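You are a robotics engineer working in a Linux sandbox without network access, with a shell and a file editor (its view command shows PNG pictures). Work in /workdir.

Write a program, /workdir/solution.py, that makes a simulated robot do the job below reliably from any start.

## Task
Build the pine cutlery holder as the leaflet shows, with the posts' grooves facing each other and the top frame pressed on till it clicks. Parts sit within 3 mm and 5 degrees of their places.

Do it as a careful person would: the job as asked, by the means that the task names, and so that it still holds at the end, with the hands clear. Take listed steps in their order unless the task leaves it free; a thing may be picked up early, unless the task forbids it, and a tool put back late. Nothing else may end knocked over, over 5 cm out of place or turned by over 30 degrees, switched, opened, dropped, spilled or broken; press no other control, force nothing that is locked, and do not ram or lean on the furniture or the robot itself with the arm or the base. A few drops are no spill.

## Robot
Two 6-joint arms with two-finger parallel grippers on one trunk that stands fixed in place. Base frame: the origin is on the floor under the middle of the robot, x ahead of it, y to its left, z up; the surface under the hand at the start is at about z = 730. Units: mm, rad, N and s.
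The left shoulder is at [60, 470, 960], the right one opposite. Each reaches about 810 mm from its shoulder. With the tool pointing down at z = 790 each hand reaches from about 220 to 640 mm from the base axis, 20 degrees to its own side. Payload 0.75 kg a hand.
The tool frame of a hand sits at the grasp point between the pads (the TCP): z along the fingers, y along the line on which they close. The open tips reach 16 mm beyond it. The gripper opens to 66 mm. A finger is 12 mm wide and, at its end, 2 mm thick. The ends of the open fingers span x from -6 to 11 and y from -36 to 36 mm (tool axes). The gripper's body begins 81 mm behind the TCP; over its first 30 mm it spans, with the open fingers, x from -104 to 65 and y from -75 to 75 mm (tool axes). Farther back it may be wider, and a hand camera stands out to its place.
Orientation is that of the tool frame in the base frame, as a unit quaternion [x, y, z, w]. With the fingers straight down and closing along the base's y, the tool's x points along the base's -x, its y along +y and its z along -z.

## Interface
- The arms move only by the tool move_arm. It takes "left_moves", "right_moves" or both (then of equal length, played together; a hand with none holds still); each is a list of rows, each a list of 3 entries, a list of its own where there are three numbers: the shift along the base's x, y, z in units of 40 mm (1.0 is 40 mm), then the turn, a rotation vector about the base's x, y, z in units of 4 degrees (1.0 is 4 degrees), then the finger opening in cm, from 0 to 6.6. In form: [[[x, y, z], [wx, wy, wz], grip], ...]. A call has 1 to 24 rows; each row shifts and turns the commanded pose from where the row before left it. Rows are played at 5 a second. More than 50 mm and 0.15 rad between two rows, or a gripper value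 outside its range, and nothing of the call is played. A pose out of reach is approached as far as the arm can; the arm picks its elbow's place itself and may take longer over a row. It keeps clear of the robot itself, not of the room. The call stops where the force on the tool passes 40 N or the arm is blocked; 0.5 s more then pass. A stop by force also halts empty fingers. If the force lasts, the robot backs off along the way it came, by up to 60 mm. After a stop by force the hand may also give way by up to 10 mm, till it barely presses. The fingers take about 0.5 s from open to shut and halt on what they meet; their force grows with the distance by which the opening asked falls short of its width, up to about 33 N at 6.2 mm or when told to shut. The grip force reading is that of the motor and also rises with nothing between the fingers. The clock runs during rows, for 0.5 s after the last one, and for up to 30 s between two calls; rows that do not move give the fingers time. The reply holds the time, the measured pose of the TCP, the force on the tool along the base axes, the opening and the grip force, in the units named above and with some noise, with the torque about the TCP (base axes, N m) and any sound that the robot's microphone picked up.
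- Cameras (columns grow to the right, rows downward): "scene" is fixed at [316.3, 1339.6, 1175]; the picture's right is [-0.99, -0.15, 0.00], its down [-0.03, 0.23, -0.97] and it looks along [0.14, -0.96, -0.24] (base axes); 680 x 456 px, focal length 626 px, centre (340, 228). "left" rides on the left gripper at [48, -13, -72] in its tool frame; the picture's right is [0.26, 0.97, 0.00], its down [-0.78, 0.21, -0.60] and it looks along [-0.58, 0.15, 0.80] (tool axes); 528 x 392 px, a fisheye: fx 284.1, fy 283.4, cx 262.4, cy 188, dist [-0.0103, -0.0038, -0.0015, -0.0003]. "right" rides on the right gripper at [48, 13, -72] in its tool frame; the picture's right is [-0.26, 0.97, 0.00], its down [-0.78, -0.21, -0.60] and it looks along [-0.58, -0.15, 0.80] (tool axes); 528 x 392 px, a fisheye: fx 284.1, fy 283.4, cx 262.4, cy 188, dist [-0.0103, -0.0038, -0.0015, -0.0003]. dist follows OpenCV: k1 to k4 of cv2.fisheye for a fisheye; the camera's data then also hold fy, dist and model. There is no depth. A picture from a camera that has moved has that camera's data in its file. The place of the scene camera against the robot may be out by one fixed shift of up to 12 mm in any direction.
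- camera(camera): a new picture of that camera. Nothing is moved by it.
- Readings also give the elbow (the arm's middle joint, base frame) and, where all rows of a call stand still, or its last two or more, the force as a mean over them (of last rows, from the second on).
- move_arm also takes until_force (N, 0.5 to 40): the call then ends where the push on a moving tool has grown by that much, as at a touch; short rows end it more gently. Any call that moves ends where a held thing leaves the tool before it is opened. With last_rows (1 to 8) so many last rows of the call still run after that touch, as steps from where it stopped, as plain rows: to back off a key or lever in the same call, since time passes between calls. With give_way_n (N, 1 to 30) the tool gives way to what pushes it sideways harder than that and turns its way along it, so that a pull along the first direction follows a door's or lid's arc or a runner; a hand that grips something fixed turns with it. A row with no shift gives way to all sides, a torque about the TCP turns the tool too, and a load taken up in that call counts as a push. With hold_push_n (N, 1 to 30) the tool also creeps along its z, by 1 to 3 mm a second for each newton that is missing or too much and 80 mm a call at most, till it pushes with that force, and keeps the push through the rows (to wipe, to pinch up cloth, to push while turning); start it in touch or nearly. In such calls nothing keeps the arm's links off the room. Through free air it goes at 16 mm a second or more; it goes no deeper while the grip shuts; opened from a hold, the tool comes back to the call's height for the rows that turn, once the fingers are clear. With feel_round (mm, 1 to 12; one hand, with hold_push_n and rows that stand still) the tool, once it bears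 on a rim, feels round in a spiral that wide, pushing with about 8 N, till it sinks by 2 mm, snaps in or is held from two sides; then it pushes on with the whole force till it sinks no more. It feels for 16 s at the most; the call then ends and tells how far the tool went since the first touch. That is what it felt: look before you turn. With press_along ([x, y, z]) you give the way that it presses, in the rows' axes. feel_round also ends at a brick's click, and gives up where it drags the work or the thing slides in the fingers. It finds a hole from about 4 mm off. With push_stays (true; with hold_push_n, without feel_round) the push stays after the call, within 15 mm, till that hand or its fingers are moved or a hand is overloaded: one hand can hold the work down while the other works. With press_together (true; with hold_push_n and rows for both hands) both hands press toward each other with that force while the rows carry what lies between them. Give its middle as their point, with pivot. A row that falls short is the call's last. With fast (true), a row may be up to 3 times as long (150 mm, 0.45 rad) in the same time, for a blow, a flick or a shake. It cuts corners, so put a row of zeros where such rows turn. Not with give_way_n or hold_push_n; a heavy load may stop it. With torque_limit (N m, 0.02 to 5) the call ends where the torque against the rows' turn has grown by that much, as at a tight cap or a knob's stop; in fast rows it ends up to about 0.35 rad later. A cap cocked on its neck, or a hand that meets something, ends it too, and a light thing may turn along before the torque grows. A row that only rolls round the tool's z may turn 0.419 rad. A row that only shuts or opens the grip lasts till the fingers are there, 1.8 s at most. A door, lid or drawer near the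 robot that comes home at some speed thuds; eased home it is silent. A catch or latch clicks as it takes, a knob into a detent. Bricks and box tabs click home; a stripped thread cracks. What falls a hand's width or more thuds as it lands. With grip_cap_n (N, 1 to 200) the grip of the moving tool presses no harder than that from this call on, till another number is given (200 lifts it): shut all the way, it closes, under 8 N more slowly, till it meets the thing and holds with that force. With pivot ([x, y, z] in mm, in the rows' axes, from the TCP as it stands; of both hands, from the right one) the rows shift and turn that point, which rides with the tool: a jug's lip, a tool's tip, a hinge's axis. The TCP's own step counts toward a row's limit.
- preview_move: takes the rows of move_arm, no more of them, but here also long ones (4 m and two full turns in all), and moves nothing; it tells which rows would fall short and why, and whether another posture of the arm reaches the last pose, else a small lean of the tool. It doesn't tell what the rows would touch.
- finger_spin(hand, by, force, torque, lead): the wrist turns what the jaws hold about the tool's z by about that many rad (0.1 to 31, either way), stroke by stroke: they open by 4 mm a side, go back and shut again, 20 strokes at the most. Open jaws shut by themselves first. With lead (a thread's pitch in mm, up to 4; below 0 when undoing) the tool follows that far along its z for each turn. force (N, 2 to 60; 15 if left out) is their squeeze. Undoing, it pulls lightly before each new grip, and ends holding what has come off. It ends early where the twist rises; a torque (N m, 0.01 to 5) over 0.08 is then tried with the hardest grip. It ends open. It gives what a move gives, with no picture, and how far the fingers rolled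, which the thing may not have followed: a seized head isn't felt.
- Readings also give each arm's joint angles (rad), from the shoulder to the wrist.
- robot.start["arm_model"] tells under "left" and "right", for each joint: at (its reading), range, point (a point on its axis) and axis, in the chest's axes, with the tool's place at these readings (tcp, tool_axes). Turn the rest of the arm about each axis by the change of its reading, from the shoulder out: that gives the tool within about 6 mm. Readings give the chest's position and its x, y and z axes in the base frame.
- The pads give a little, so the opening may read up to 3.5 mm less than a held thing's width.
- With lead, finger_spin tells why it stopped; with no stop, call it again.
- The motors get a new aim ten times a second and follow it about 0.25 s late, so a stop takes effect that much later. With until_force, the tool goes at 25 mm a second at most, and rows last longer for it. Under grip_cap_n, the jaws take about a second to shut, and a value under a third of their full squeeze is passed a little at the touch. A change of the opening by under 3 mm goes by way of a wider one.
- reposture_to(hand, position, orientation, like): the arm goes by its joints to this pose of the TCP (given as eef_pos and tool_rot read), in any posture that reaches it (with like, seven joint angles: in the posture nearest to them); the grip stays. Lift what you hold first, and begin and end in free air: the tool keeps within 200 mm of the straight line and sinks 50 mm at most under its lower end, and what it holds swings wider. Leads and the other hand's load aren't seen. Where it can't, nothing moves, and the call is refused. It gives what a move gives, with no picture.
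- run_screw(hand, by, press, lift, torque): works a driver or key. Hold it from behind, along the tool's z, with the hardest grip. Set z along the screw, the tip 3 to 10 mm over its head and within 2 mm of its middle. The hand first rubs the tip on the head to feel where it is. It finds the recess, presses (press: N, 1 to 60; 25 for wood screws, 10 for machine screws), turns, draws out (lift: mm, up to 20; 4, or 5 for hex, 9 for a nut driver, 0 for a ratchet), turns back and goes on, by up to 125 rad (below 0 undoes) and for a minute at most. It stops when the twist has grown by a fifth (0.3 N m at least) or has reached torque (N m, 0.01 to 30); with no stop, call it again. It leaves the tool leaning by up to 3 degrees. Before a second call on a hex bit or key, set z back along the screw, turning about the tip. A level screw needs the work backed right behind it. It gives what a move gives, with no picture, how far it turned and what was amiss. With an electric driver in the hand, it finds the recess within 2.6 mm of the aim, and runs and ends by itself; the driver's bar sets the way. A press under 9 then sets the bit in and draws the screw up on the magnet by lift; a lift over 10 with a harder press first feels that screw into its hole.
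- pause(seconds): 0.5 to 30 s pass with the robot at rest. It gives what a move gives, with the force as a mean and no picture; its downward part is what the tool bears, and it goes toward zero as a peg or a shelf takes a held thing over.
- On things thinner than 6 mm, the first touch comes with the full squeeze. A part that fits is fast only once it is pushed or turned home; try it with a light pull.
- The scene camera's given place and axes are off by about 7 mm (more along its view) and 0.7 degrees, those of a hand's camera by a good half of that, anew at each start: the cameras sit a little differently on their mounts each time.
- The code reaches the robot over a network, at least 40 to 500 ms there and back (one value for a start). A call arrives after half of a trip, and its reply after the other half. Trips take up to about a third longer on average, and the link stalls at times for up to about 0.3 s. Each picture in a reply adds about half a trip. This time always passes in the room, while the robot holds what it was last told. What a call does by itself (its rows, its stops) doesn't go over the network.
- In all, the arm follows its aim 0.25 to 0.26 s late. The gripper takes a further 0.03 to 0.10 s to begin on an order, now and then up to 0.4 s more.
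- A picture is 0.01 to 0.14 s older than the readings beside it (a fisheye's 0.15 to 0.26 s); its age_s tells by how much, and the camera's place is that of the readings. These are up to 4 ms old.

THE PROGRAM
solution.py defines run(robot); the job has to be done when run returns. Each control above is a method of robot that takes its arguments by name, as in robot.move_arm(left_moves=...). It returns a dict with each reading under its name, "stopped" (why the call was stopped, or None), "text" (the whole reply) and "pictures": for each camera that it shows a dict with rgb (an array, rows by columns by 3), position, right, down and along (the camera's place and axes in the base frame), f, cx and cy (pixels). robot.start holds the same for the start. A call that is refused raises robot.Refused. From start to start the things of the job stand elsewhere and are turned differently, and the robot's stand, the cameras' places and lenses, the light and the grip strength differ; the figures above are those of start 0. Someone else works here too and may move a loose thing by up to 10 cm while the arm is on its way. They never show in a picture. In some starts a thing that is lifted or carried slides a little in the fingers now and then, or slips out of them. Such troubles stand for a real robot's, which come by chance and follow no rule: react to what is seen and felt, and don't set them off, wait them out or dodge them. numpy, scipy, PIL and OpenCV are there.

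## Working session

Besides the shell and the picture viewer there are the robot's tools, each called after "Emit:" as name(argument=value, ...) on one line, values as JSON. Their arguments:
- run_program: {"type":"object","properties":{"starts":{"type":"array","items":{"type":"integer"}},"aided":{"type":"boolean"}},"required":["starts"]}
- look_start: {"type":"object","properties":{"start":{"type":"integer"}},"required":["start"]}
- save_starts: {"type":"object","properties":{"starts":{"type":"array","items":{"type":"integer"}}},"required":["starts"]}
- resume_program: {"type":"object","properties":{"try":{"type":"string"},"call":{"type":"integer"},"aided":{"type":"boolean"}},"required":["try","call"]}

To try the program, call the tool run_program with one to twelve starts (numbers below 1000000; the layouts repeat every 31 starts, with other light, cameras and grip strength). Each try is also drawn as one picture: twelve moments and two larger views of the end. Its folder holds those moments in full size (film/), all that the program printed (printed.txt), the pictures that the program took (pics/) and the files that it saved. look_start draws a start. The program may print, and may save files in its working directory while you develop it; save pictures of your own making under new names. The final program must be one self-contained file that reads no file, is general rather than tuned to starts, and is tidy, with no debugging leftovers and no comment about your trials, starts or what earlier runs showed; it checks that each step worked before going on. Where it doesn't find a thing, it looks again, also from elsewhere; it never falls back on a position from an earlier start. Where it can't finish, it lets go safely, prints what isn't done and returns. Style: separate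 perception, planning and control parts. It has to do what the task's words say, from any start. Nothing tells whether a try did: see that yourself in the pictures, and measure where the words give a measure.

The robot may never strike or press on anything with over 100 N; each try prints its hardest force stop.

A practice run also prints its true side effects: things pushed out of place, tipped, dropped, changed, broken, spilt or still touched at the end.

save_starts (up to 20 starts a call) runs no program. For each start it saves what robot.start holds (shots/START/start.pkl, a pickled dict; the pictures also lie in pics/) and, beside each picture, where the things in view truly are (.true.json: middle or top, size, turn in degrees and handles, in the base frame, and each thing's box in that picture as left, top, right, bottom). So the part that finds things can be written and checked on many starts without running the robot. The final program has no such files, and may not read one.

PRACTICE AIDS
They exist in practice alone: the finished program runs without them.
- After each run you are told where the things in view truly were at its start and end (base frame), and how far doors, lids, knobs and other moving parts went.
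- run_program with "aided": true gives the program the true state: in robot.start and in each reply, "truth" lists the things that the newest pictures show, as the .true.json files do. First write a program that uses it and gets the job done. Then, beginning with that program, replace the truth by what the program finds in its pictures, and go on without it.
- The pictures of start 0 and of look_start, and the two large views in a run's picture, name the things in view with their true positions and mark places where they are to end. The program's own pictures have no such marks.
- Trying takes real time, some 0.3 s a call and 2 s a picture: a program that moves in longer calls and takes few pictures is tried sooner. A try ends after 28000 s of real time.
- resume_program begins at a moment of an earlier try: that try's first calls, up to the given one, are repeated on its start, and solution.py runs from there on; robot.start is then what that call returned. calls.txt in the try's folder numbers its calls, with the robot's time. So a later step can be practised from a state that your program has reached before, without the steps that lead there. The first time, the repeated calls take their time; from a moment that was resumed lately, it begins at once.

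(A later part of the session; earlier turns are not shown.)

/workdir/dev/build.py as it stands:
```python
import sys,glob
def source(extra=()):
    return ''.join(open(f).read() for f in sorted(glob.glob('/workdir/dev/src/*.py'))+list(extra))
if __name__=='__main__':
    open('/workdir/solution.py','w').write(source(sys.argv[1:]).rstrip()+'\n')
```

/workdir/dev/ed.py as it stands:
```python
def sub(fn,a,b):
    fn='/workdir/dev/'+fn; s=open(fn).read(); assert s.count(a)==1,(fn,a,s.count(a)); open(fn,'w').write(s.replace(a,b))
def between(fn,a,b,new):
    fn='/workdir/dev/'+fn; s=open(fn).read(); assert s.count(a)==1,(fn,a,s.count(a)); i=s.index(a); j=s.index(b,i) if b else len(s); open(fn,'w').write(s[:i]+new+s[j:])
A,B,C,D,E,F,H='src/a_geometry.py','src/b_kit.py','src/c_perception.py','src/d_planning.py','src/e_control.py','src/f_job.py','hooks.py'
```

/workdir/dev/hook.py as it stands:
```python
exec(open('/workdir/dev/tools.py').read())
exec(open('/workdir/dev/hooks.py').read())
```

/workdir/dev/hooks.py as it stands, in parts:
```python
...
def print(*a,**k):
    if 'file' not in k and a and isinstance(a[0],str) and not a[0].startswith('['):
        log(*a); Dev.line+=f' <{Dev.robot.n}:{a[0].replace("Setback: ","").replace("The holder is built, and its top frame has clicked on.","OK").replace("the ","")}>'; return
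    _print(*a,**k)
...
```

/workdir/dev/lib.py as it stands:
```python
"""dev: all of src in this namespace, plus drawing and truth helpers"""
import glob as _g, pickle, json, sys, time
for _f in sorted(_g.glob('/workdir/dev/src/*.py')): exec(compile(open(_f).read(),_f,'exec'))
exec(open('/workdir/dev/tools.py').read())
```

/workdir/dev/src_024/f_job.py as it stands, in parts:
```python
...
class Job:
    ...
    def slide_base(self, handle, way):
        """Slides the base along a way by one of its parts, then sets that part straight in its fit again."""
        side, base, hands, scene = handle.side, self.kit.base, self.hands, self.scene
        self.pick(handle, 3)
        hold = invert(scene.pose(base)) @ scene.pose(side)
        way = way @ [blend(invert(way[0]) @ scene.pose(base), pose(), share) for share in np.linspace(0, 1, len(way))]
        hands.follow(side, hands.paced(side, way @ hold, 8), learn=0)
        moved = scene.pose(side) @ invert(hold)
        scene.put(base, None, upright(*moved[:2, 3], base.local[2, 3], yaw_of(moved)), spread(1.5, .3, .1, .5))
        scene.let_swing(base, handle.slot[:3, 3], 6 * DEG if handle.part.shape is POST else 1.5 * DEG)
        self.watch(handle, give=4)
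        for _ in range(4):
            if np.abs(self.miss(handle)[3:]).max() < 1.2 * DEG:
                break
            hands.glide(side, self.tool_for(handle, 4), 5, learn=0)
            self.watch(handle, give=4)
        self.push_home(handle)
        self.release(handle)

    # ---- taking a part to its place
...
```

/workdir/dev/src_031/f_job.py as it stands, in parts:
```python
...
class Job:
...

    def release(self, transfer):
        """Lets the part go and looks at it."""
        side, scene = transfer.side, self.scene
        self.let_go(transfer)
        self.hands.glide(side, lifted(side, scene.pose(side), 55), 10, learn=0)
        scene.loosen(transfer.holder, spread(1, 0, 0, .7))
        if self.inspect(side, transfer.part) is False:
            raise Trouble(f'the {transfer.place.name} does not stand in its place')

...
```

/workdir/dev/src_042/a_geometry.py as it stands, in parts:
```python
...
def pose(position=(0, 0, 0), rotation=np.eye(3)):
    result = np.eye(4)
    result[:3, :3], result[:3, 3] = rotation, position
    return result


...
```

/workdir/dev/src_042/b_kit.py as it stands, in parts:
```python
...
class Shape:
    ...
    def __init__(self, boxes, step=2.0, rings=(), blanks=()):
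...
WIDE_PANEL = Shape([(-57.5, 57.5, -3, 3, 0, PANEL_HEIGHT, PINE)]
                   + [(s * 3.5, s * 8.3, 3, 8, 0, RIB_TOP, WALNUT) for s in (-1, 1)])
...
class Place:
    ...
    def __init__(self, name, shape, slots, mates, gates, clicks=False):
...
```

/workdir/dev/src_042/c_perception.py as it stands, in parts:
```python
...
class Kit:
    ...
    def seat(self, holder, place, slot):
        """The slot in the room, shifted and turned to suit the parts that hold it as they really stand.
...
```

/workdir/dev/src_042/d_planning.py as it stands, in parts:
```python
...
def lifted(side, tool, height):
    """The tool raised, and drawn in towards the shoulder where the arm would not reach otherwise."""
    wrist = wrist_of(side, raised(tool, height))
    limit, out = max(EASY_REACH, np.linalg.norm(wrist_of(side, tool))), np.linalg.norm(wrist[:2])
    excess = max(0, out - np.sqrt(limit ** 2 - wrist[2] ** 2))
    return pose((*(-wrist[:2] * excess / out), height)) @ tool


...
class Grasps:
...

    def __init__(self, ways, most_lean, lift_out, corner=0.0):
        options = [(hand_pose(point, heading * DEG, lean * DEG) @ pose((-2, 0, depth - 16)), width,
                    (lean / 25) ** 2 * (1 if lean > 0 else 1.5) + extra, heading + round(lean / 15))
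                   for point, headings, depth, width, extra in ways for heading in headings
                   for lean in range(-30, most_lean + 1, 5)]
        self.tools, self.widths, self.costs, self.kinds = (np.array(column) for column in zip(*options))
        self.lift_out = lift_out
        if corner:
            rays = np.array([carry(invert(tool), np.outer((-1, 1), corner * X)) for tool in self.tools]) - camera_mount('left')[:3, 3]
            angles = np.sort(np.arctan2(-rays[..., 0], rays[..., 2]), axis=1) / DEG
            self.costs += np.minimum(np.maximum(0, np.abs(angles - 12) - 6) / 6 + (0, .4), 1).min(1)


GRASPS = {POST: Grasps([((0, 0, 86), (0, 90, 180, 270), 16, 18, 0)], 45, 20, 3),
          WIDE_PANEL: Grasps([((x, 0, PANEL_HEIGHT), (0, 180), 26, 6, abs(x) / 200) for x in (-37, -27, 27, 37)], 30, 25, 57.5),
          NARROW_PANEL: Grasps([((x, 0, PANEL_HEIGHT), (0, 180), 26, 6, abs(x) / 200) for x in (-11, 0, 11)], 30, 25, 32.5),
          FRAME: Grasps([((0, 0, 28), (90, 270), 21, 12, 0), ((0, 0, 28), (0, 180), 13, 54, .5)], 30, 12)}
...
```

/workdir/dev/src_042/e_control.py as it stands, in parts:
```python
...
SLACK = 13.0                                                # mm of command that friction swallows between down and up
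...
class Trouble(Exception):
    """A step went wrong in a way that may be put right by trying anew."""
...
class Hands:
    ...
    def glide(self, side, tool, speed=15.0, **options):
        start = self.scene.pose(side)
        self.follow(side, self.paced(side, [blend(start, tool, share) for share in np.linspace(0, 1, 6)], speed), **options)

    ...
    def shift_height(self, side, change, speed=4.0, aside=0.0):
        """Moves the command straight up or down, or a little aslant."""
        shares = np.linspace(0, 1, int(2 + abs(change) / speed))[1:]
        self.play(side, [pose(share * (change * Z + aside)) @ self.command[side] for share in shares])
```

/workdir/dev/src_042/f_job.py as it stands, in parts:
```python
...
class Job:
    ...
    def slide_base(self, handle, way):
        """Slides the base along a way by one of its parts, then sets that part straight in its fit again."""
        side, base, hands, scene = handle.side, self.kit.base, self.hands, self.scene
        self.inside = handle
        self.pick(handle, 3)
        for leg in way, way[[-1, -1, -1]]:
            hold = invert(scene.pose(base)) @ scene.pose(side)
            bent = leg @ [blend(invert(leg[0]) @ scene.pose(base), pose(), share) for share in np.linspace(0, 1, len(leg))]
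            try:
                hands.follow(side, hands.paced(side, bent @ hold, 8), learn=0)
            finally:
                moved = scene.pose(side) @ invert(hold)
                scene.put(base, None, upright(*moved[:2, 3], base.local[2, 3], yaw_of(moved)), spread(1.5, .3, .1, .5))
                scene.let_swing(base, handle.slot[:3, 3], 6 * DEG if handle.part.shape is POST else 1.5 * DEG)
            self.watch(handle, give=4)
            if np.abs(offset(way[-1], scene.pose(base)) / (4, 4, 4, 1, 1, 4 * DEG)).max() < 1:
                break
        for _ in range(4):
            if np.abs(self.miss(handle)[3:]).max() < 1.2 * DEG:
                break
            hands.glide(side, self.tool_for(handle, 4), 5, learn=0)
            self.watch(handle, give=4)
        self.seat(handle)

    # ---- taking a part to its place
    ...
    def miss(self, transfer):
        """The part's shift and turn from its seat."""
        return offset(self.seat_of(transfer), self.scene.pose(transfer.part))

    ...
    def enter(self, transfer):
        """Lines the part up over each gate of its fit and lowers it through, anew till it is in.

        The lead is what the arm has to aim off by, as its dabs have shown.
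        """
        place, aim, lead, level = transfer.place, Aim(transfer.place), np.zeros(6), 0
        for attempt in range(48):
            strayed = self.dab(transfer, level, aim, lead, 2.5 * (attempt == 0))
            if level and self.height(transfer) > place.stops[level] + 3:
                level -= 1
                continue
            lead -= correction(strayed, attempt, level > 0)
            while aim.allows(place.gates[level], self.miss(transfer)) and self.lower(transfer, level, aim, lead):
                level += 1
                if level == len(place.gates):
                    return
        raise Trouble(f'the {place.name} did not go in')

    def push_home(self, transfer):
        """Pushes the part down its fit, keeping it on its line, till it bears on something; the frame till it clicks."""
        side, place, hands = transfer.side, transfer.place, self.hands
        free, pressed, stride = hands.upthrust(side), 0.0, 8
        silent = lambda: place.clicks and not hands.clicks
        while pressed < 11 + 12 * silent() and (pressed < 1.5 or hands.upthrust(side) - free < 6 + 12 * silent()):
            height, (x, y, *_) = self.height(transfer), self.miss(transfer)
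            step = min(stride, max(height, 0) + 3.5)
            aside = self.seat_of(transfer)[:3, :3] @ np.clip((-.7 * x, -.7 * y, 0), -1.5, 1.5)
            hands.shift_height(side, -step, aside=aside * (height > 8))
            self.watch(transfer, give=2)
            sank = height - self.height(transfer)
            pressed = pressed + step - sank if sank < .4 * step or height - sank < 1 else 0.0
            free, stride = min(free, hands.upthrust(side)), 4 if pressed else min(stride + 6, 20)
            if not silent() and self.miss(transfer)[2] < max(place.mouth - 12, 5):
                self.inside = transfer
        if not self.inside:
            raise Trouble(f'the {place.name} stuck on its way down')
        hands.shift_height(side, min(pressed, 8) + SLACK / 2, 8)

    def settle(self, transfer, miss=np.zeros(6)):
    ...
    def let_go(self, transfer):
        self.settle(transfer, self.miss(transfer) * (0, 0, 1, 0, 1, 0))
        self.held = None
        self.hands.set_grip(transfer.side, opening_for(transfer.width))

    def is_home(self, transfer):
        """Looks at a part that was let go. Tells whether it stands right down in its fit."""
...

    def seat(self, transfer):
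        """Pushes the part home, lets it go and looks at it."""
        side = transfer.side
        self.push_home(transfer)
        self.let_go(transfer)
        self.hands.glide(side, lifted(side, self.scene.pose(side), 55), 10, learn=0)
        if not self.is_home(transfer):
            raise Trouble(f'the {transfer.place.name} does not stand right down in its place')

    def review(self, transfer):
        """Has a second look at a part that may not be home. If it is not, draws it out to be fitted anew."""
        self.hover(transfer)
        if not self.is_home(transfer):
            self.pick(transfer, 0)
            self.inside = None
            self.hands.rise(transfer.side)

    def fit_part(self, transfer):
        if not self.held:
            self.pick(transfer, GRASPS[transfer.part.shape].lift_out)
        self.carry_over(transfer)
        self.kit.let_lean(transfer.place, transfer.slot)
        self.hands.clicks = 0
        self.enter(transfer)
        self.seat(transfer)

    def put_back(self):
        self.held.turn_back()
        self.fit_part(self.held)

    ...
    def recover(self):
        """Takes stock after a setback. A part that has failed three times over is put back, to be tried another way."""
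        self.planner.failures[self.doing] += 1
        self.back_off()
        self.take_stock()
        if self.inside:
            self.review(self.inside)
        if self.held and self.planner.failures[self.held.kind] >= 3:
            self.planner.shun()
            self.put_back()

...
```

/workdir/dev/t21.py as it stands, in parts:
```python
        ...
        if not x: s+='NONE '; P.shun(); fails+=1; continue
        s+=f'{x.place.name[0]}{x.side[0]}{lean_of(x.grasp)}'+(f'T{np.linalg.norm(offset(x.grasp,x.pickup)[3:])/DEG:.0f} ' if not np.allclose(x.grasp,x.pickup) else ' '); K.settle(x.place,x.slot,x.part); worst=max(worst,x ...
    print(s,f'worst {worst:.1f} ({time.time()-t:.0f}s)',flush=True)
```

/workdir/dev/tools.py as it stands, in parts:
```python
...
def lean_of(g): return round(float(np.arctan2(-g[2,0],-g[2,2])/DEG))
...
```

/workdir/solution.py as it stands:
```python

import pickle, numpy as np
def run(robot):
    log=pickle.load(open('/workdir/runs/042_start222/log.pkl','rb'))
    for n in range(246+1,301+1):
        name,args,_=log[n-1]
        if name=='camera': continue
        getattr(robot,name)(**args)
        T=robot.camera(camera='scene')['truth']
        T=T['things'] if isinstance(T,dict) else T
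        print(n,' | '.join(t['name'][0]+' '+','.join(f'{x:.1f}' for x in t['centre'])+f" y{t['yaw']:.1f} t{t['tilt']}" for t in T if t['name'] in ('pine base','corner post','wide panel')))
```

```bash
cd /workdir/dev; python - <<'EOF'
from ed import *
sub(D,"def __init__(self, ways, most_lean, lift_out, corner=0.0):","def __init__(self, ways, most_lean, lift_out, corner=0.0, blindness=1.0):")
sub(D,"self.costs += np.minimum(np.maximum(0, np.abs(angles - 12) - 6) / 6 + (0, .4), 1).min(1)","self.costs += np.minimum(blindness * np.maximum(0, np.abs(angles - 12) - 6) / 6 + (0, .4), blindness).min(1)")
sub(D,"for x in (-37, -27, 27, 37)], 30, 25, 57.5),","for x in (-37, -27, 27, 37)], 30, 25, 57.5, 4),")
sub(F,'''        """Pushes the part down its fit, keeping it on its line, till it bears on something; the frame till it clicks."""
''','''        """Pushes the part down its fit, keeping it on its line, till it bears on something; the frame till it clicks.

        Tells whether it went right down.
        """
''')
sub(F,'''        if not self.inside:
            raise Trouble(f'the {place.name} stuck on its way down')
        hands.shift_height(side, min(pressed, 8) + SLACK / 2, 8)
''','''        down = not silent() if place.clicks else self.miss(transfer)[2] < 3
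        hands.shift_height(side, min(pressed, 8) + SLACK / 2, 8)
        return down
''')
between(F,"    def seat(self, transfer):","    def review(",'''    def release(self, transfer):
        side = transfer.side
        self.let_go(transfer)
        self.hands.glide(side, lifted(side, self.scene.pose(side), 55), 10, learn=0)
        if not self.is_home(transfer):
            raise Trouble(f'the {transfer.place.name} does not stand right down in its place')

''')
sub(F,'''        self.enter(transfer)
        self.seat(transfer)
''','''        self.enter(transfer)
        if not self.push_home(transfer):
            self.inside = None
            raise Trouble(f'the {transfer.place.name} stuck on its way down')
        self.release(transfer)
''')
sub(F,"        self.seat(handle)\n","        self.push_home(handle)\n        self.release(handle)\n")
sub(F,"for attempt in range(48):","for attempt in range(32):")
sub(F,"A part that has failed three times over is put back","A part that has failed twice is put back")
sub(F,"self.planner.failures[self.held.kind] >= 3","self.planner.failures[self.held.kind] >= 2")
sub('t21.py',"s+=f'{x.place.name[0]}{x.side[0]}{lean_of(x.grasp)}'+","s+=f'{x.place.name[0]}{x.side[0]}{lean_of(x.grasp)}'+(f'g{-np.sign(x.grasp[0,0])*(x.grasp[0,3]-10*x.grasp[0,2]+2*x.grasp[0,0]):.0f}' if x.place.name[0]=='w' else '')+")
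EOF
python - <<'EOF'
from lib import *
G=GRASPS[WIDE_PANEL]
T=collections.defaultdict(dict)
for t,c in zip(G.tools,G.costs):
    if t[0,0]<0: T[round(t[0,3]-t[0,2]*10+2*t[0,0])][lean_of(t)]=c-(lean_of(t)/25)**2*(1 if lean_of(t)>0 else 1.5)
for g in T: print(g,' '.join(f'{l}:{c:.1f}' for l,c in T[g].items()))
EOF
(python t21.py 1 $(seq 0 15) > /tmp/p1.txt 2>&1 &  python t21.py 1 $(seq 16 30) > /tmp/p2.txt 2>&1; wait); cat /tmp/p1.txt /tmp/p2.txt | sed 's/([-0-9,]*)//g'
```

```text
-37 -30:4.2 -25:3.7 -20:1.9 -15:0.2 -10:0.2 -5:0.2 0:0.2 5:0.2 10:1.3 15:3.1 20:4.2 25:4.2 30:4.2
-27 -30:3.1 -25:1.3 -20:0.1 -15:0.1 -10:0.1 -5:0.1 0:0.1 5:1.9 10:3.8 15:4.1 20:4.1 25:4.1 30:3.7
27 -30:0.5 -25:2.7 -20:4.1 -15:4.1 -10:4.1 -5:4.1 0:4.1 5:4.1 10:3.0 15:1.2 20:0.5 25:0.5 30:0.5
37 -30:2.5 -25:4.2 -20:4.2 -15:4.2 -10:4.2 -5:4.2 0:4.2 5:2.8 10:1.0 15:0.6 20:0.6 25:0.6 30:0.6
 0 Pl10 cl5 cl10 cl0 cl0 wl0g-27 wl0g-27 [Sl0w] er0 [Sl0w] er5 dr-15 tr15  worst 1.1 (6s)
 1 Pr0 Pr10 cl5 cl15 cr15 cr30 wl10g-37 wl-30g27 er0 er-5 dr-5 tr0  worst 3.4 (5s)
 2 Pr10 cl0 cl10 cl15 cr15 wl0g-37 [Sl0w] wl0g-27 er5 er-5 dr-5 tr0  worst 1.0 (4s)
 3 Pl20 cl5 cl0 cl0 cl15 wl0g-37 wl0g-27 er0 [Sr0e] er5 dr5 tr5  worst 0.7 (5s)
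 4 cl0 cl0 cl0 cl0 wl0g-27 wl0g-27 er0 [Sl0e] er5 dr0 tr0  worst 0.3 (3s)
 5 Pr10 cl10 [Sr0c] cl20 [Sr0c] cl5 cl20 [Sr0c] [Sr0c] wl10g-37 [Sr0w] wl10g-37 er-5 er5 dr0 tr0  worst 1.9 (5s)
 6 Pr30 Pr30 Pr10 cl0 [Sr0c] cl0 cl5 cr20 wl5g-37 [Sr0w] wl5g-37 er5 er-5 dr0 tr0  worst 0.9 (7s)
 7 Pr40 Pl30 cl0 [Sl0c] cl5 cl10 cl0 wl0g-27 wl0g-27 er-5 [Sr0e] er0 dr-5 tr0  worst 0.3 (7s)
 8 Pr30 Pr10 Pr20 cl5 [Sl5c] cl0 [Sr15c] cl5 cl10 [Sr0c] wl5g-37 wl5g-37 er5 [Sr0w] er0 dr5 tr5  worst 1.5 (8s)
 9 cl5 [Sl5c] cl0 cl5 cl15 wl0g-27 wl0g-27 er0 er-5 dr-5 tr0  worst 0.7 (4s)
10 cr0 [Sr0c] cl5 cl0 cl15 wl0g-27 wr20g-37 er-5 er-20 dr-5 tr0  worst 5.1 (4s)
11 cl0 cl15 cl0 cl15 wl0g-27 wl0g-27 er5 er-15 dr5 tr10  worst 0.9 (3s)
12 cl5 cl0 cl0 cl0 wl0g-27 wl0g-27 [Sl0w] er0 er5 dr0 tr0  worst 0.4 (5s)
13 Pr20 cl10 [Sr0c] cl0 cl15 cr25 wl5g-37 wl-30g27 er-5 er5 dr-5 tr0  worst 3.6 (6s)
14 Pl30 Pl30 cl5 cl0 cl0 cl20 wl0g-27 wl5g-37 er-10 el25 dr25 tr20  worst 1.7 (4s)
15 Pr0 cl0 cl0 [Sl0c] cl0 cl10 wl0g-27 wl0g-27 er0 er5 dr0 tr0  worst 0.4 (4s)
16 Pr20 Pr0 cl5 [Sr0c] cl0 cl15 cr20 wl5g-37 wl-30g27T6 er-5 er5 dr-5 tr0  worst 8.9 (6s)
17 Pl30 Pl20 Pl10 Pl10 Pl20 Pl10 Pl20 Pl30 cl10 [Sl15c] cl0 cl0 cl20 wl0g-27 wl5g-37 [Sl0w] er-10 [Sl5w] er-15 dr-30 tr25  worst 3.6 (12s)
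18 Pl10 cl0 cl0 cl10 cl0 wl0g-27 wl5g-37 er0 er-20 dr5 tr0  worst 1.3 (3s)
19 Pl10 Pl10 cl0 cl0 cl20 cl20 wl5g-37 wl5g-37 er30 [Sl0w] er-15 dr-30 tr25  worst 3.6 (5s)
20 cl0 cl0 cl0 cl10 wl0g-27 wl0g-27 er5 el10 dr-10 tr10  worst 1.1 (3s)
21 Pr0 Pr30 Pr0 Pr40 cl15 [Sr10c] cl10 cl15 [Sr0c] cl10 [Sr0c] wl-30g27 [Sr0w] wl-30g27 er0 er-10 dr5 tr5  worst 3.3 (7s)
22 Pr0 cl5 cl5 cl0 cr10 wl0g-27 [Sr0w] wl5g-37 er0 er-5 dr-5 tr0  worst 0.4 (4s)
23 Pr0 Pr10 cl0 cl0 cl15 cr15 wl0g-27 wl5g-37 er0 er0 dr0 tr0  worst 0.8 (4s)
24 Pr40 Pr10 cl25 [Sl40c] cl0 cl0 cl15 wl0g-27 wl-30g27 [Sr0w] er0 er25 dr5 tr5  worst 3.2 (6s)
25 Pl30 cl5 cl0 cl10 [Sr0c] cl0 wl5g-37 wl5g-37 er-5 er5 dr0 tr0  worst 0.5 (5s)
26 Pl30 cl0 cl10 cl0 cl20 wl5g-37 wl0g-27 er-5 [Sr0e] er5 dr0 tr0  worst 1.2 (5s)
27 Pr10 cl5 cr5 cl20 cr20 [Sr0c] wl5g-37 [Sr0w] wl5g-37 er-5 er-5 dr-5 tr0  worst 1.1 (6s)
28 Pr0 cl5 cl15 cr5 cr20 [Sr0c] wl5g-37 wl5g-37 er-5 er-5 dr-5 tr-5  worst 1.0 (5s)
29 cl5 [Sl-5c] cl5 cl0 cl10 wl0g-27 wl0g-27 er-5 er-10 dr-5 tr0  worst 0.7 (4s)
30 Pr0 cl5 cl0 [Sr0c] cl0 cl0 wl5g-37 wl5g-37 er0 er-5 dr-5 tr0  worst 0.5 (5s)
```

```bash
cd /workdir/dev; cp -r src src_043 2>/dev/null; python build.py hook.py; wc -l src/*.py ../solution.py; ls ..
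```

```text
   170 src/a_geometry.py
   249 src/b_kit.py
   583 src/c_perception.py
   392 src/d_planning.py
   210 src/e_control.py
   398 src/f_job.py
  2004 ../solution.py
  4006 total
dev
pics
runs
shots
solution.py
start0
view
```

```bash
cd /workdir/dev; cat src/f_job.py
```

```text
# ======================================================================================
# The job
# ======================================================================================

PARKED = {side: hand_pose((250, 470 * SIGN[side], 1080)) for side in SIDES}
OUTLOOKS = [(400, 270), (300, 180), (500, 180), (300, 400), (500, 400), (400, -270)]
ALL_ROUND, HALF_ROUND = np.arange(-180, 180, 10) * DEG, np.arange(-90, 90, 10) * DEG


class Job:
    def __init__(self, robot):
        self.scene = Scene({side: read_joints(robot.start, side) for side in SIDES})
        self.hands, self.kit = Hands(robot, self.scene), Kit(self.scene)
        self.planner, self.out = None, set(SIDES)
        self.held = None        # the transfer whose part is in the fingers
        self.inside = None      # the transfer whose part is well within its fit, but not known to be home
        self.doing = None       # the kind of transfer or push that is under way

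    # ---- looking

    def inspect(self, side, body):
        """Fits a thing that is not in a hand to a new picture. Tells whether that shows it; None if it cannot."""
        picture = self.hands.picture(side)
        self.scene.track(picture, body.root(), (0, 6, 25), body)
        return self.scene.shows(picture, body)

    def use(self, side):
        """Gets the other arm out of this one's way."""
        if OTHER[side] in self.out:
            self.hands.travel(OTHER[side], PARKED[OTHER[side]])
        self.out = {side}

    def view(self, side, point, swing, distance):
        """A picture of a point from above, to which nothing is fitted yet."""
        self.use(side)
        self.hands.travel(side, view_of(side, point, swing, distance, self.hands.hang(side)))
        if not (self.held and self.held.side == side):
            self.hands.set_grip(side, 66)
        return self.hands.picture(side)

    def search(self, body, centre, radius, yaws, side=None):
        """Finds a thing near a point, looking from several sides if need be."""
        first, last_seen = side or nearer_side(centre), body.local
        for side, swing, farther in ((first, 0, 0), (first, 35, 40), (first, -35, 40), (OTHER[first], 0, 40), (first, 0, 120)):
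            self.scene.forget(body)
            picture = self.view(side, centre, swing * DEG, 200 + radius + body.shape.size + farther)
            self.scene.fit(picture, [member for board in self.kit.boards for member in self.scene.family(board)])
            if self.scene.locate(picture, body, centre, radius, yaws):
                return picture
        self.scene.put(body, None, last_seen, spread(5, .2, .1, 3))
        raise Trouble(f'the {body.name} was not found')

    def find_board(self, board, sign):
        self.scene.forget(board)
        for x, y in OUTLOOKS:
            centre = np.array([x, sign * y, TABLE_Z])
            side = nearer_side(centre)
            picture = self.view(side, centre, -bearing(side, centre), 480)
            if self.scene.fit_mount(picture) and self.scene.locate(picture, board, centre, 180, ALL_ROUND):
                return self.search(board, board.local[:3, 3], 108, yaw_of(board.local) + HALF_ROUND[7:12])
        raise Trouble(f'the {board.name} was not found')

    def survey(self):
        kit = self.kit
        for side in sorted(SIDES, key=lambda side: -SIGN[side] * self.scene.pose(side)[1, 3]):
            self.hands.reposture(side, PARKED[side])
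        self.out = set()
        self.find_board(kit.boards[1], -1)
        self.search(kit.frame, carry(kit.boards[1].local, np.array([80, 20, BOARD_THICKNESS])), 120, HALF_ROUND)
        self.find_board(kit.boards[0], 1)
        self.search(kit.base, np.mean([board.local[:3, 3] for board in kit.boards], axis=0) + 20 * X, 130, HALF_ROUND)
        self.planner = Planner(kit)

    def take_stock(self):
        """Finds all loose things anew, near where they were last seen."""
        for body in (*self.kit.boards, self.kit.frame, self.kit.base):
            if body.parent is None:
                self.search(body, body.local[:3, 3], 120, yaw_of(body.local) + HALF_ROUND)

    # ---- bringing the base within reach

    def push_base(self, push, side, tools):
        base, hands = self.kit.base, self.hands
        planned, self.doing = self.scene.pose(base), push.kind
        self.use(side)
        hands.set_grip(side, 0)
        hands.travel(side, raised(tools[0], 40))
        if self.inspect(side, base) is False:
            raise Trouble('the base is not where it was')
        tools = self.scene.pose(base) @ invert(planned) @ tools
        hands.glide(side, tools[0], 8)
        way = tools[-1][:3, 3] - tools[0][:3, 3]
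        hands.follow(side, hands.paced(side, tools, 6), force=way / np.linalg.norm(way), learn=0)
        hands.glide(side, pose(-8 * way / np.linalg.norm(way) + 4 * Z) @ self.scene.pose(side), learn=0)
        expected = self.scene.pose(base) @ push.motion[-1]
        self.search(base, expected[:3, 3], 54, yaw_of(expected) + HALF_ROUND[5:14], side)

    def slide_base(self, handle, way):
        """Slides the base along a way by one of its parts, then sets that part straight in its fit again."""
        side, base, hands, scene = handle.side, self.kit.base, self.hands, self.scene
        self.inside = handle
        self.pick(handle, 3)
        for leg in way, way[[-1, -1, -1]]:
            hold = invert(scene.pose(base)) @ scene.pose(side)
            bent = leg @ [blend(invert(leg[0]) @ scene.pose(base), pose(), share) for share in np.linspace(0, 1, len(leg))]
            try:
                hands.follow(side, hands.paced(side, bent @ hold, 8), learn=0)
            finally:
                moved = scene.pose(side) @ invert(hold)
                scene.put(base, None, upright(*moved[:2, 3], base.local[2, 3], yaw_of(moved)), spread(1.5, .3, .1, .5))
                scene.let_swing(base, handle.slot[:3, 3], 6 * DEG if handle.part.shape is POST else 1.5 * DEG)
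            self.watch(handle, give=4)
            if np.abs(offset(way[-1], scene.pose(base)) / (4, 4, 4, 1, 1, 4 * DEG)).max() < 1:
                break
        for _ in range(4):
            if np.abs(self.miss(handle)[3:]).max() < 1.2 * DEG:
                break
            hands.glide(side, self.tool_for(handle, 4), 5, learn=0)
            self.watch(handle, give=4)
        self.push_home(handle)
        self.release(handle)

    # ---- taking a part to its place

    def hover(self, transfer):
        """Brings the open hand over the part."""
        self.use(transfer.side)
        self.hands.grip[transfer.side] = opening_for(transfer.width)
        self.hands.travel(transfer.side, lifted(transfer.side, self.scene.pose(transfer.part) @ transfer.pickup, 60))

    def pick(self, transfer, lift):
        side, part, hands, scene = transfer.side, transfer.part, self.hands, self.scene
        grasp, self.doing = lambda: scene.pose(part) @ transfer.pickup, transfer.kind
        self.hover(transfer)
        if not self.inspect(side, part):
            raise Trouble(f'the {transfer.place.name} is not where it was')
        for attempt in range(4):
            hands.glide(side, grasp(), 9)
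            self.inspect(side, part)
            if np.abs(offset(grasp(), scene.pose(side)) / (2.5, 1.2, 3, DEG, 2 * DEG, DEG)).max() < 1:
                break
        hands.set_grip(side, 0)
        if not -3.8 < hands.width(side) - transfer.width < 2.5:
            raise Trouble(f'the fingers shut to {hands.width(side)} mm on the {transfer.place.name}')
        self.held, transfer.pickup, transfer.origin = transfer, transfer.grasp, transfer.origin or self.kit.origin(part)
        self.kit.unsettle(part)
        scene.grip(part, side, transfer.grasp)
        hands.glide(side, raised(scene.pose(side), lift), 5, learn=0)
        self.check_hold(transfer)

    def seat_of(self, transfer):
        return self.kit.seat(transfer.holder, transfer.place, transfer.slot)

    def miss(self, transfer):
        """The part's shift and turn from its seat."""
        return offset(self.seat_of(transfer), self.scene.pose(transfer.part))

    def height(self, transfer):
        """How high the highest of the part's mates is above its seat."""
        return carry(nudge(self.miss(transfer)), transfer.place.mates)[:, 2].max()

    def tool_for(self, transfer, height, miss=np.zeros(6)):
        """The tool's pose that has the held part so high above its seat, and off it by a shift and a turn."""
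        return self.seat_of(transfer) @ raised(nudge(miss), height) @ invert(transfer.part.local)

    def watch(self, transfer, give=1.0):
        """Looks at the held part and the holder, which may have given way since the last look."""
        picture = self.hands.picture(transfer.side)
        shaded = transfer.part.shape is FRAME and self.height(transfer) < 25
        shown = self.scene.track(picture, transfer.holder, (.3 * give,) if shaded else (1.3 * give, 10, 25))
        self.check_hold(transfer, picture)
        if shown is False and not shaded:
            raise Trouble(f'the {transfer.holder.name} is not where it should be')

    def check_hold(self, transfer, picture=None):
        """Fits the held part to a picture; to a new one with more doubt, as after lifting it."""
        amounts = (0, 10, 35) if picture else (4, 12, 35)
        if self.scene.track(picture or self.hands.picture(transfer.side), transfer.part, amounts, origin=invert(transfer.grasp)) is False:
            raise Trouble(f'the {transfer.place.name} is not in the fingers as it should be')

    def carry_over(self, transfer):
        """Brings the part over its place. The frame would hide the holder, so it stops short first for a look."""
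        side, place = transfer.side, transfer.place
        above = lambda: lifted(side, self.tool_for(transfer, place.hover), 23)
        short, give = pose(110 * above()[:3, 0] * (1, 1, 0)) @ above(), 4
        self.use(side)
        if transfer.part.shape is FRAME and reaches(side, short) and self.planner.in_room(short[None], 66.0):
            self.hands.travel(side, short)
            self.watch(transfer, give)
            give = 1
        self.hands.travel(side, above())
        self.watch(transfer, give)
        self.hands.glide(side, self.tool_for(transfer, place.hover + 4), 6)
        self.watch(transfer)

    def dab(self, transfer, level, aim, lead, extra):
        """Dabs to one of the place's stops and looks. Returns what the arm missed its aim by."""
        stop = transfer.place.stops[level] + extra
        self.hands.dab(transfer.side, self.tool_for(transfer, stop, aim.at(0) + lead), DAB_LIFT + max(0, transfer.place.hover - stop))
        strayed = self.miss(transfer) - aim.at(stop)
        strayed[2] = self.height(transfer) - stop
        self.watch(transfer)
        return strayed

    def lower(self, transfer, level, aim, lead):
        """Lowers the part gently from one stop to the next. Tells whether it passed the gate between them.

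        A post that stays half-way in is turned to and fro, which frees it if it has only caught on an edge.
        """
        place, tried = transfer.place, self.miss(transfer)
        gate, last = place.gates[level], level + 1 == len(place.gates)
        for step in range(2 + last):
            self.hands.creep(transfer.side, self.tool_for(transfer, place.stops[level + 1] - 2.5 * step, aim.at(0) + lead))
            if step == 2 and place.shape is POST:
                self.hands.wiggle(transfer.side, self.scene.pose(transfer.part)[:3, 3])
            self.watch(transfer)
            depth = gate.height - self.height(transfer)
            if depth > gate.depth:
                return True
            if depth < .7:
                break
        aim.blocked_at(gate, tried, self.miss(transfer))
        return False

    def enter(self, transfer):
        """Lines the part up over each gate of its fit and lowers it through, anew till it is in.

        The lead is what the arm has to aim off by, as its dabs have shown.
        """
        place, aim, lead, level = transfer.place, Aim(transfer.place), np.zeros(6), 0
        for attempt in range(32):
            strayed = self.dab(transfer, level, aim, lead, 2.5 * (attempt == 0))
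            if level and self.height(transfer) > place.stops[level] + 3:
                level -= 1
                continue
            lead -= correction(strayed, attempt, level > 0)
            while aim.allows(place.gates[level], self.miss(transfer)) and self.lower(transfer, level, aim, lead):
                level += 1
                if level == len(place.gates):
                    return
        raise Trouble(f'the {place.name} did not go in')

    def push_home(self, transfer):
        """Pushes the part down its fit, keeping it on its line, till it bears on something; the frame till it clicks.

        Tells whether it went right down.
        """
        side, place, hands = transfer.side, transfer.place, self.hands
        free, pressed, stride = hands.upthrust(side), 0.0, 8
        silent = lambda: place.clicks and not hands.clicks
        while pressed < 11 + 12 * silent() and (pressed < 1.5 or hands.upthrust(side) - free < 6 + 12 * silent()):
            height, (x, y, *_) = self.height(transfer), self.miss(transfer)
            step = min(stride, max(height, 0) + 3.5)
            aside = self.seat_of(transfer)[:3, :3] @ np.clip((-.7 * x, -.7 * y, 0), -1.5, 1.5)
            hands.shift_height(side, -step, aside=aside * (height > 8))
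            self.watch(transfer, give=2)
            sank = height - self.height(transfer)
            pressed = pressed + step - sank if sank < .4 * step or height - sank < 1 else 0.0
            free, stride = min(free, hands.upthrust(side)), 4 if pressed else min(stride + 6, 20)
            if not silent() and self.miss(transfer)[2] < max(place.mouth - 12, 5):
                self.inside = transfer
        down = not silent() if place.clicks else self.miss(transfer)[2] < 3
        hands.shift_height(side, min(pressed, 8) + SLACK / 2, 8)
        return down

    def settle(self, transfer, miss=np.zeros(6)):
        if transfer.holder is self.kit.base:
            self.kit.settle(transfer.place, transfer.slot, transfer.part, miss)
        else:
            self.kit.shelve(transfer.part)

    def let_go(self, transfer):
        self.settle(transfer, self.miss(transfer) * (0, 0, 1, 0, 1, 0))
        self.held = None
        self.hands.set_grip(transfer.side, opening_for(transfer.width))

    def is_home(self, transfer):
        """Looks at a part that was let go. Tells whether it stands right down in its fit."""
        self.scene.loosen(transfer.holder, spread(1, 0, 0, .7))
        if self.inspect(transfer.side, transfer.part) is False:
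            return False
        if transfer.part.shape is not FRAME and (self.miss(transfer)[2] > 2.5 or self.height(transfer) > 4):
            return False
        self.settle(transfer)
        self.inside = None
        return True

    def release(self, transfer):
        side = transfer.side
        self.let_go(transfer)
        self.hands.glide(side, lifted(side, self.scene.pose(side), 55), 10, learn=0)
        if not self.is_home(transfer):
            raise Trouble(f'the {transfer.place.name} does not stand right down in its place')

    def review(self, transfer):
        """Has a second look at a part that may not be home. If it is not, draws it out to be fitted anew."""
        self.hover(transfer)
        if not self.is_home(transfer):
            self.pick(transfer, 0)
            self.inside = None
            self.hands.rise(transfer.side)

    def fit_part(self, transfer):
        if not self.held:
            self.pick(transfer, GRASPS[transfer.part.shape].lift_out)
        self.carry_over(transfer)
        self.kit.let_lean(transfer.place, transfer.slot)
        self.hands.clicks = 0
        self.enter(transfer)
        if not self.push_home(transfer):
            self.inside = None
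            raise Trouble(f'the {transfer.place.name} stuck on its way down')
        self.release(transfer)

    def put_back(self):
        self.held.turn_back()
        self.fit_part(self.held)

    # ---- the whole

    def advance(self):
        """Fits the next part, after moving the base if that makes it much easier."""
        planner = self.planner
        for moves in range(0 if self.held else 8):
            if not self.kit.filled and (push := planner.plan_push()):
                self.push_base(*push)
            elif self.kit.filled and (slide := planner.plan_slide(1 + moves)):
                self.slide_base(*slide)
            else:
                break
        transfer = self.held or planner.plan_transfer()
        if not transfer:
            planner.shun()
            raise Trouble(f'no arm can fit the {self.kit.steps_left()[0][0].name}')
        self.fit_part(transfer)

    def back_off(self):
        """Takes the hands up out of the work. A part that is well within its fit stays there."""
        hands, held = self.hands, self.held
        if held and (self.inside or held.place.clicks and hands.clicks):
            self.let_go(held)
        elif held and hands.width(held.side) < held.width - 3.8:
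            self.held = None
            self.kit.shelve(held.part)
        for side in self.out:
            if not (self.held and self.held.side == side) and hands.grip[side] == 0 and hands.width(side) > 1.5:
                hands.set_grip(side, opening_for(hands.width(side)))
            hands.rise(side)

    def recover(self):
        """Takes stock after a setback. A part that has failed twice is put back, to be tried another way."""
        self.planner.failures[self.doing] += 1
        self.back_off()
        self.take_stock()
        if self.inside:
            self.review(self.inside)
        if self.held and self.planner.failures[self.held.kind] >= 2:
            self.planner.shun()
            self.put_back()

    def assemble(self):
        """Goes through the leaflet, from its start or from where a setback left the work."""
        if self.planner:
            self.recover()
        else:
            self.survey()
        while self.kit.steps_left():
            self.advance()

    def withdraw(self):
        """Puts back a part that is still in the fingers, and takes the hands away."""
        self.back_off()
        if self.held:
            self.put_back()
        for side in self.out:
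            self.hands.travel(side, PARKED[side])

    def build(self):
        persist(self.assemble, 14)
        undone = [f'fitting the {place.name}' for step in self.kit.steps_left() for place in step]
        undone += [f'seating the {self.inside.place.name}'] if self.inside and not self.held else []
        undone += [] if persist(self.withdraw, 3) else ['taking the hands clear']
        print(f"Not done: {', '.join(undone)}." if undone else 'The holder is built, and its top frame has clicked on.')


def persist(task, tries):
    """Does a task, taking it up again after each setback. Tells whether it got done."""
    for _ in range(tries):
        try:
            task()
            return True
        except Trouble as trouble:
            print(f'Setback: {trouble}.')
    return False


def run(robot):
    Job(robot).build()
```

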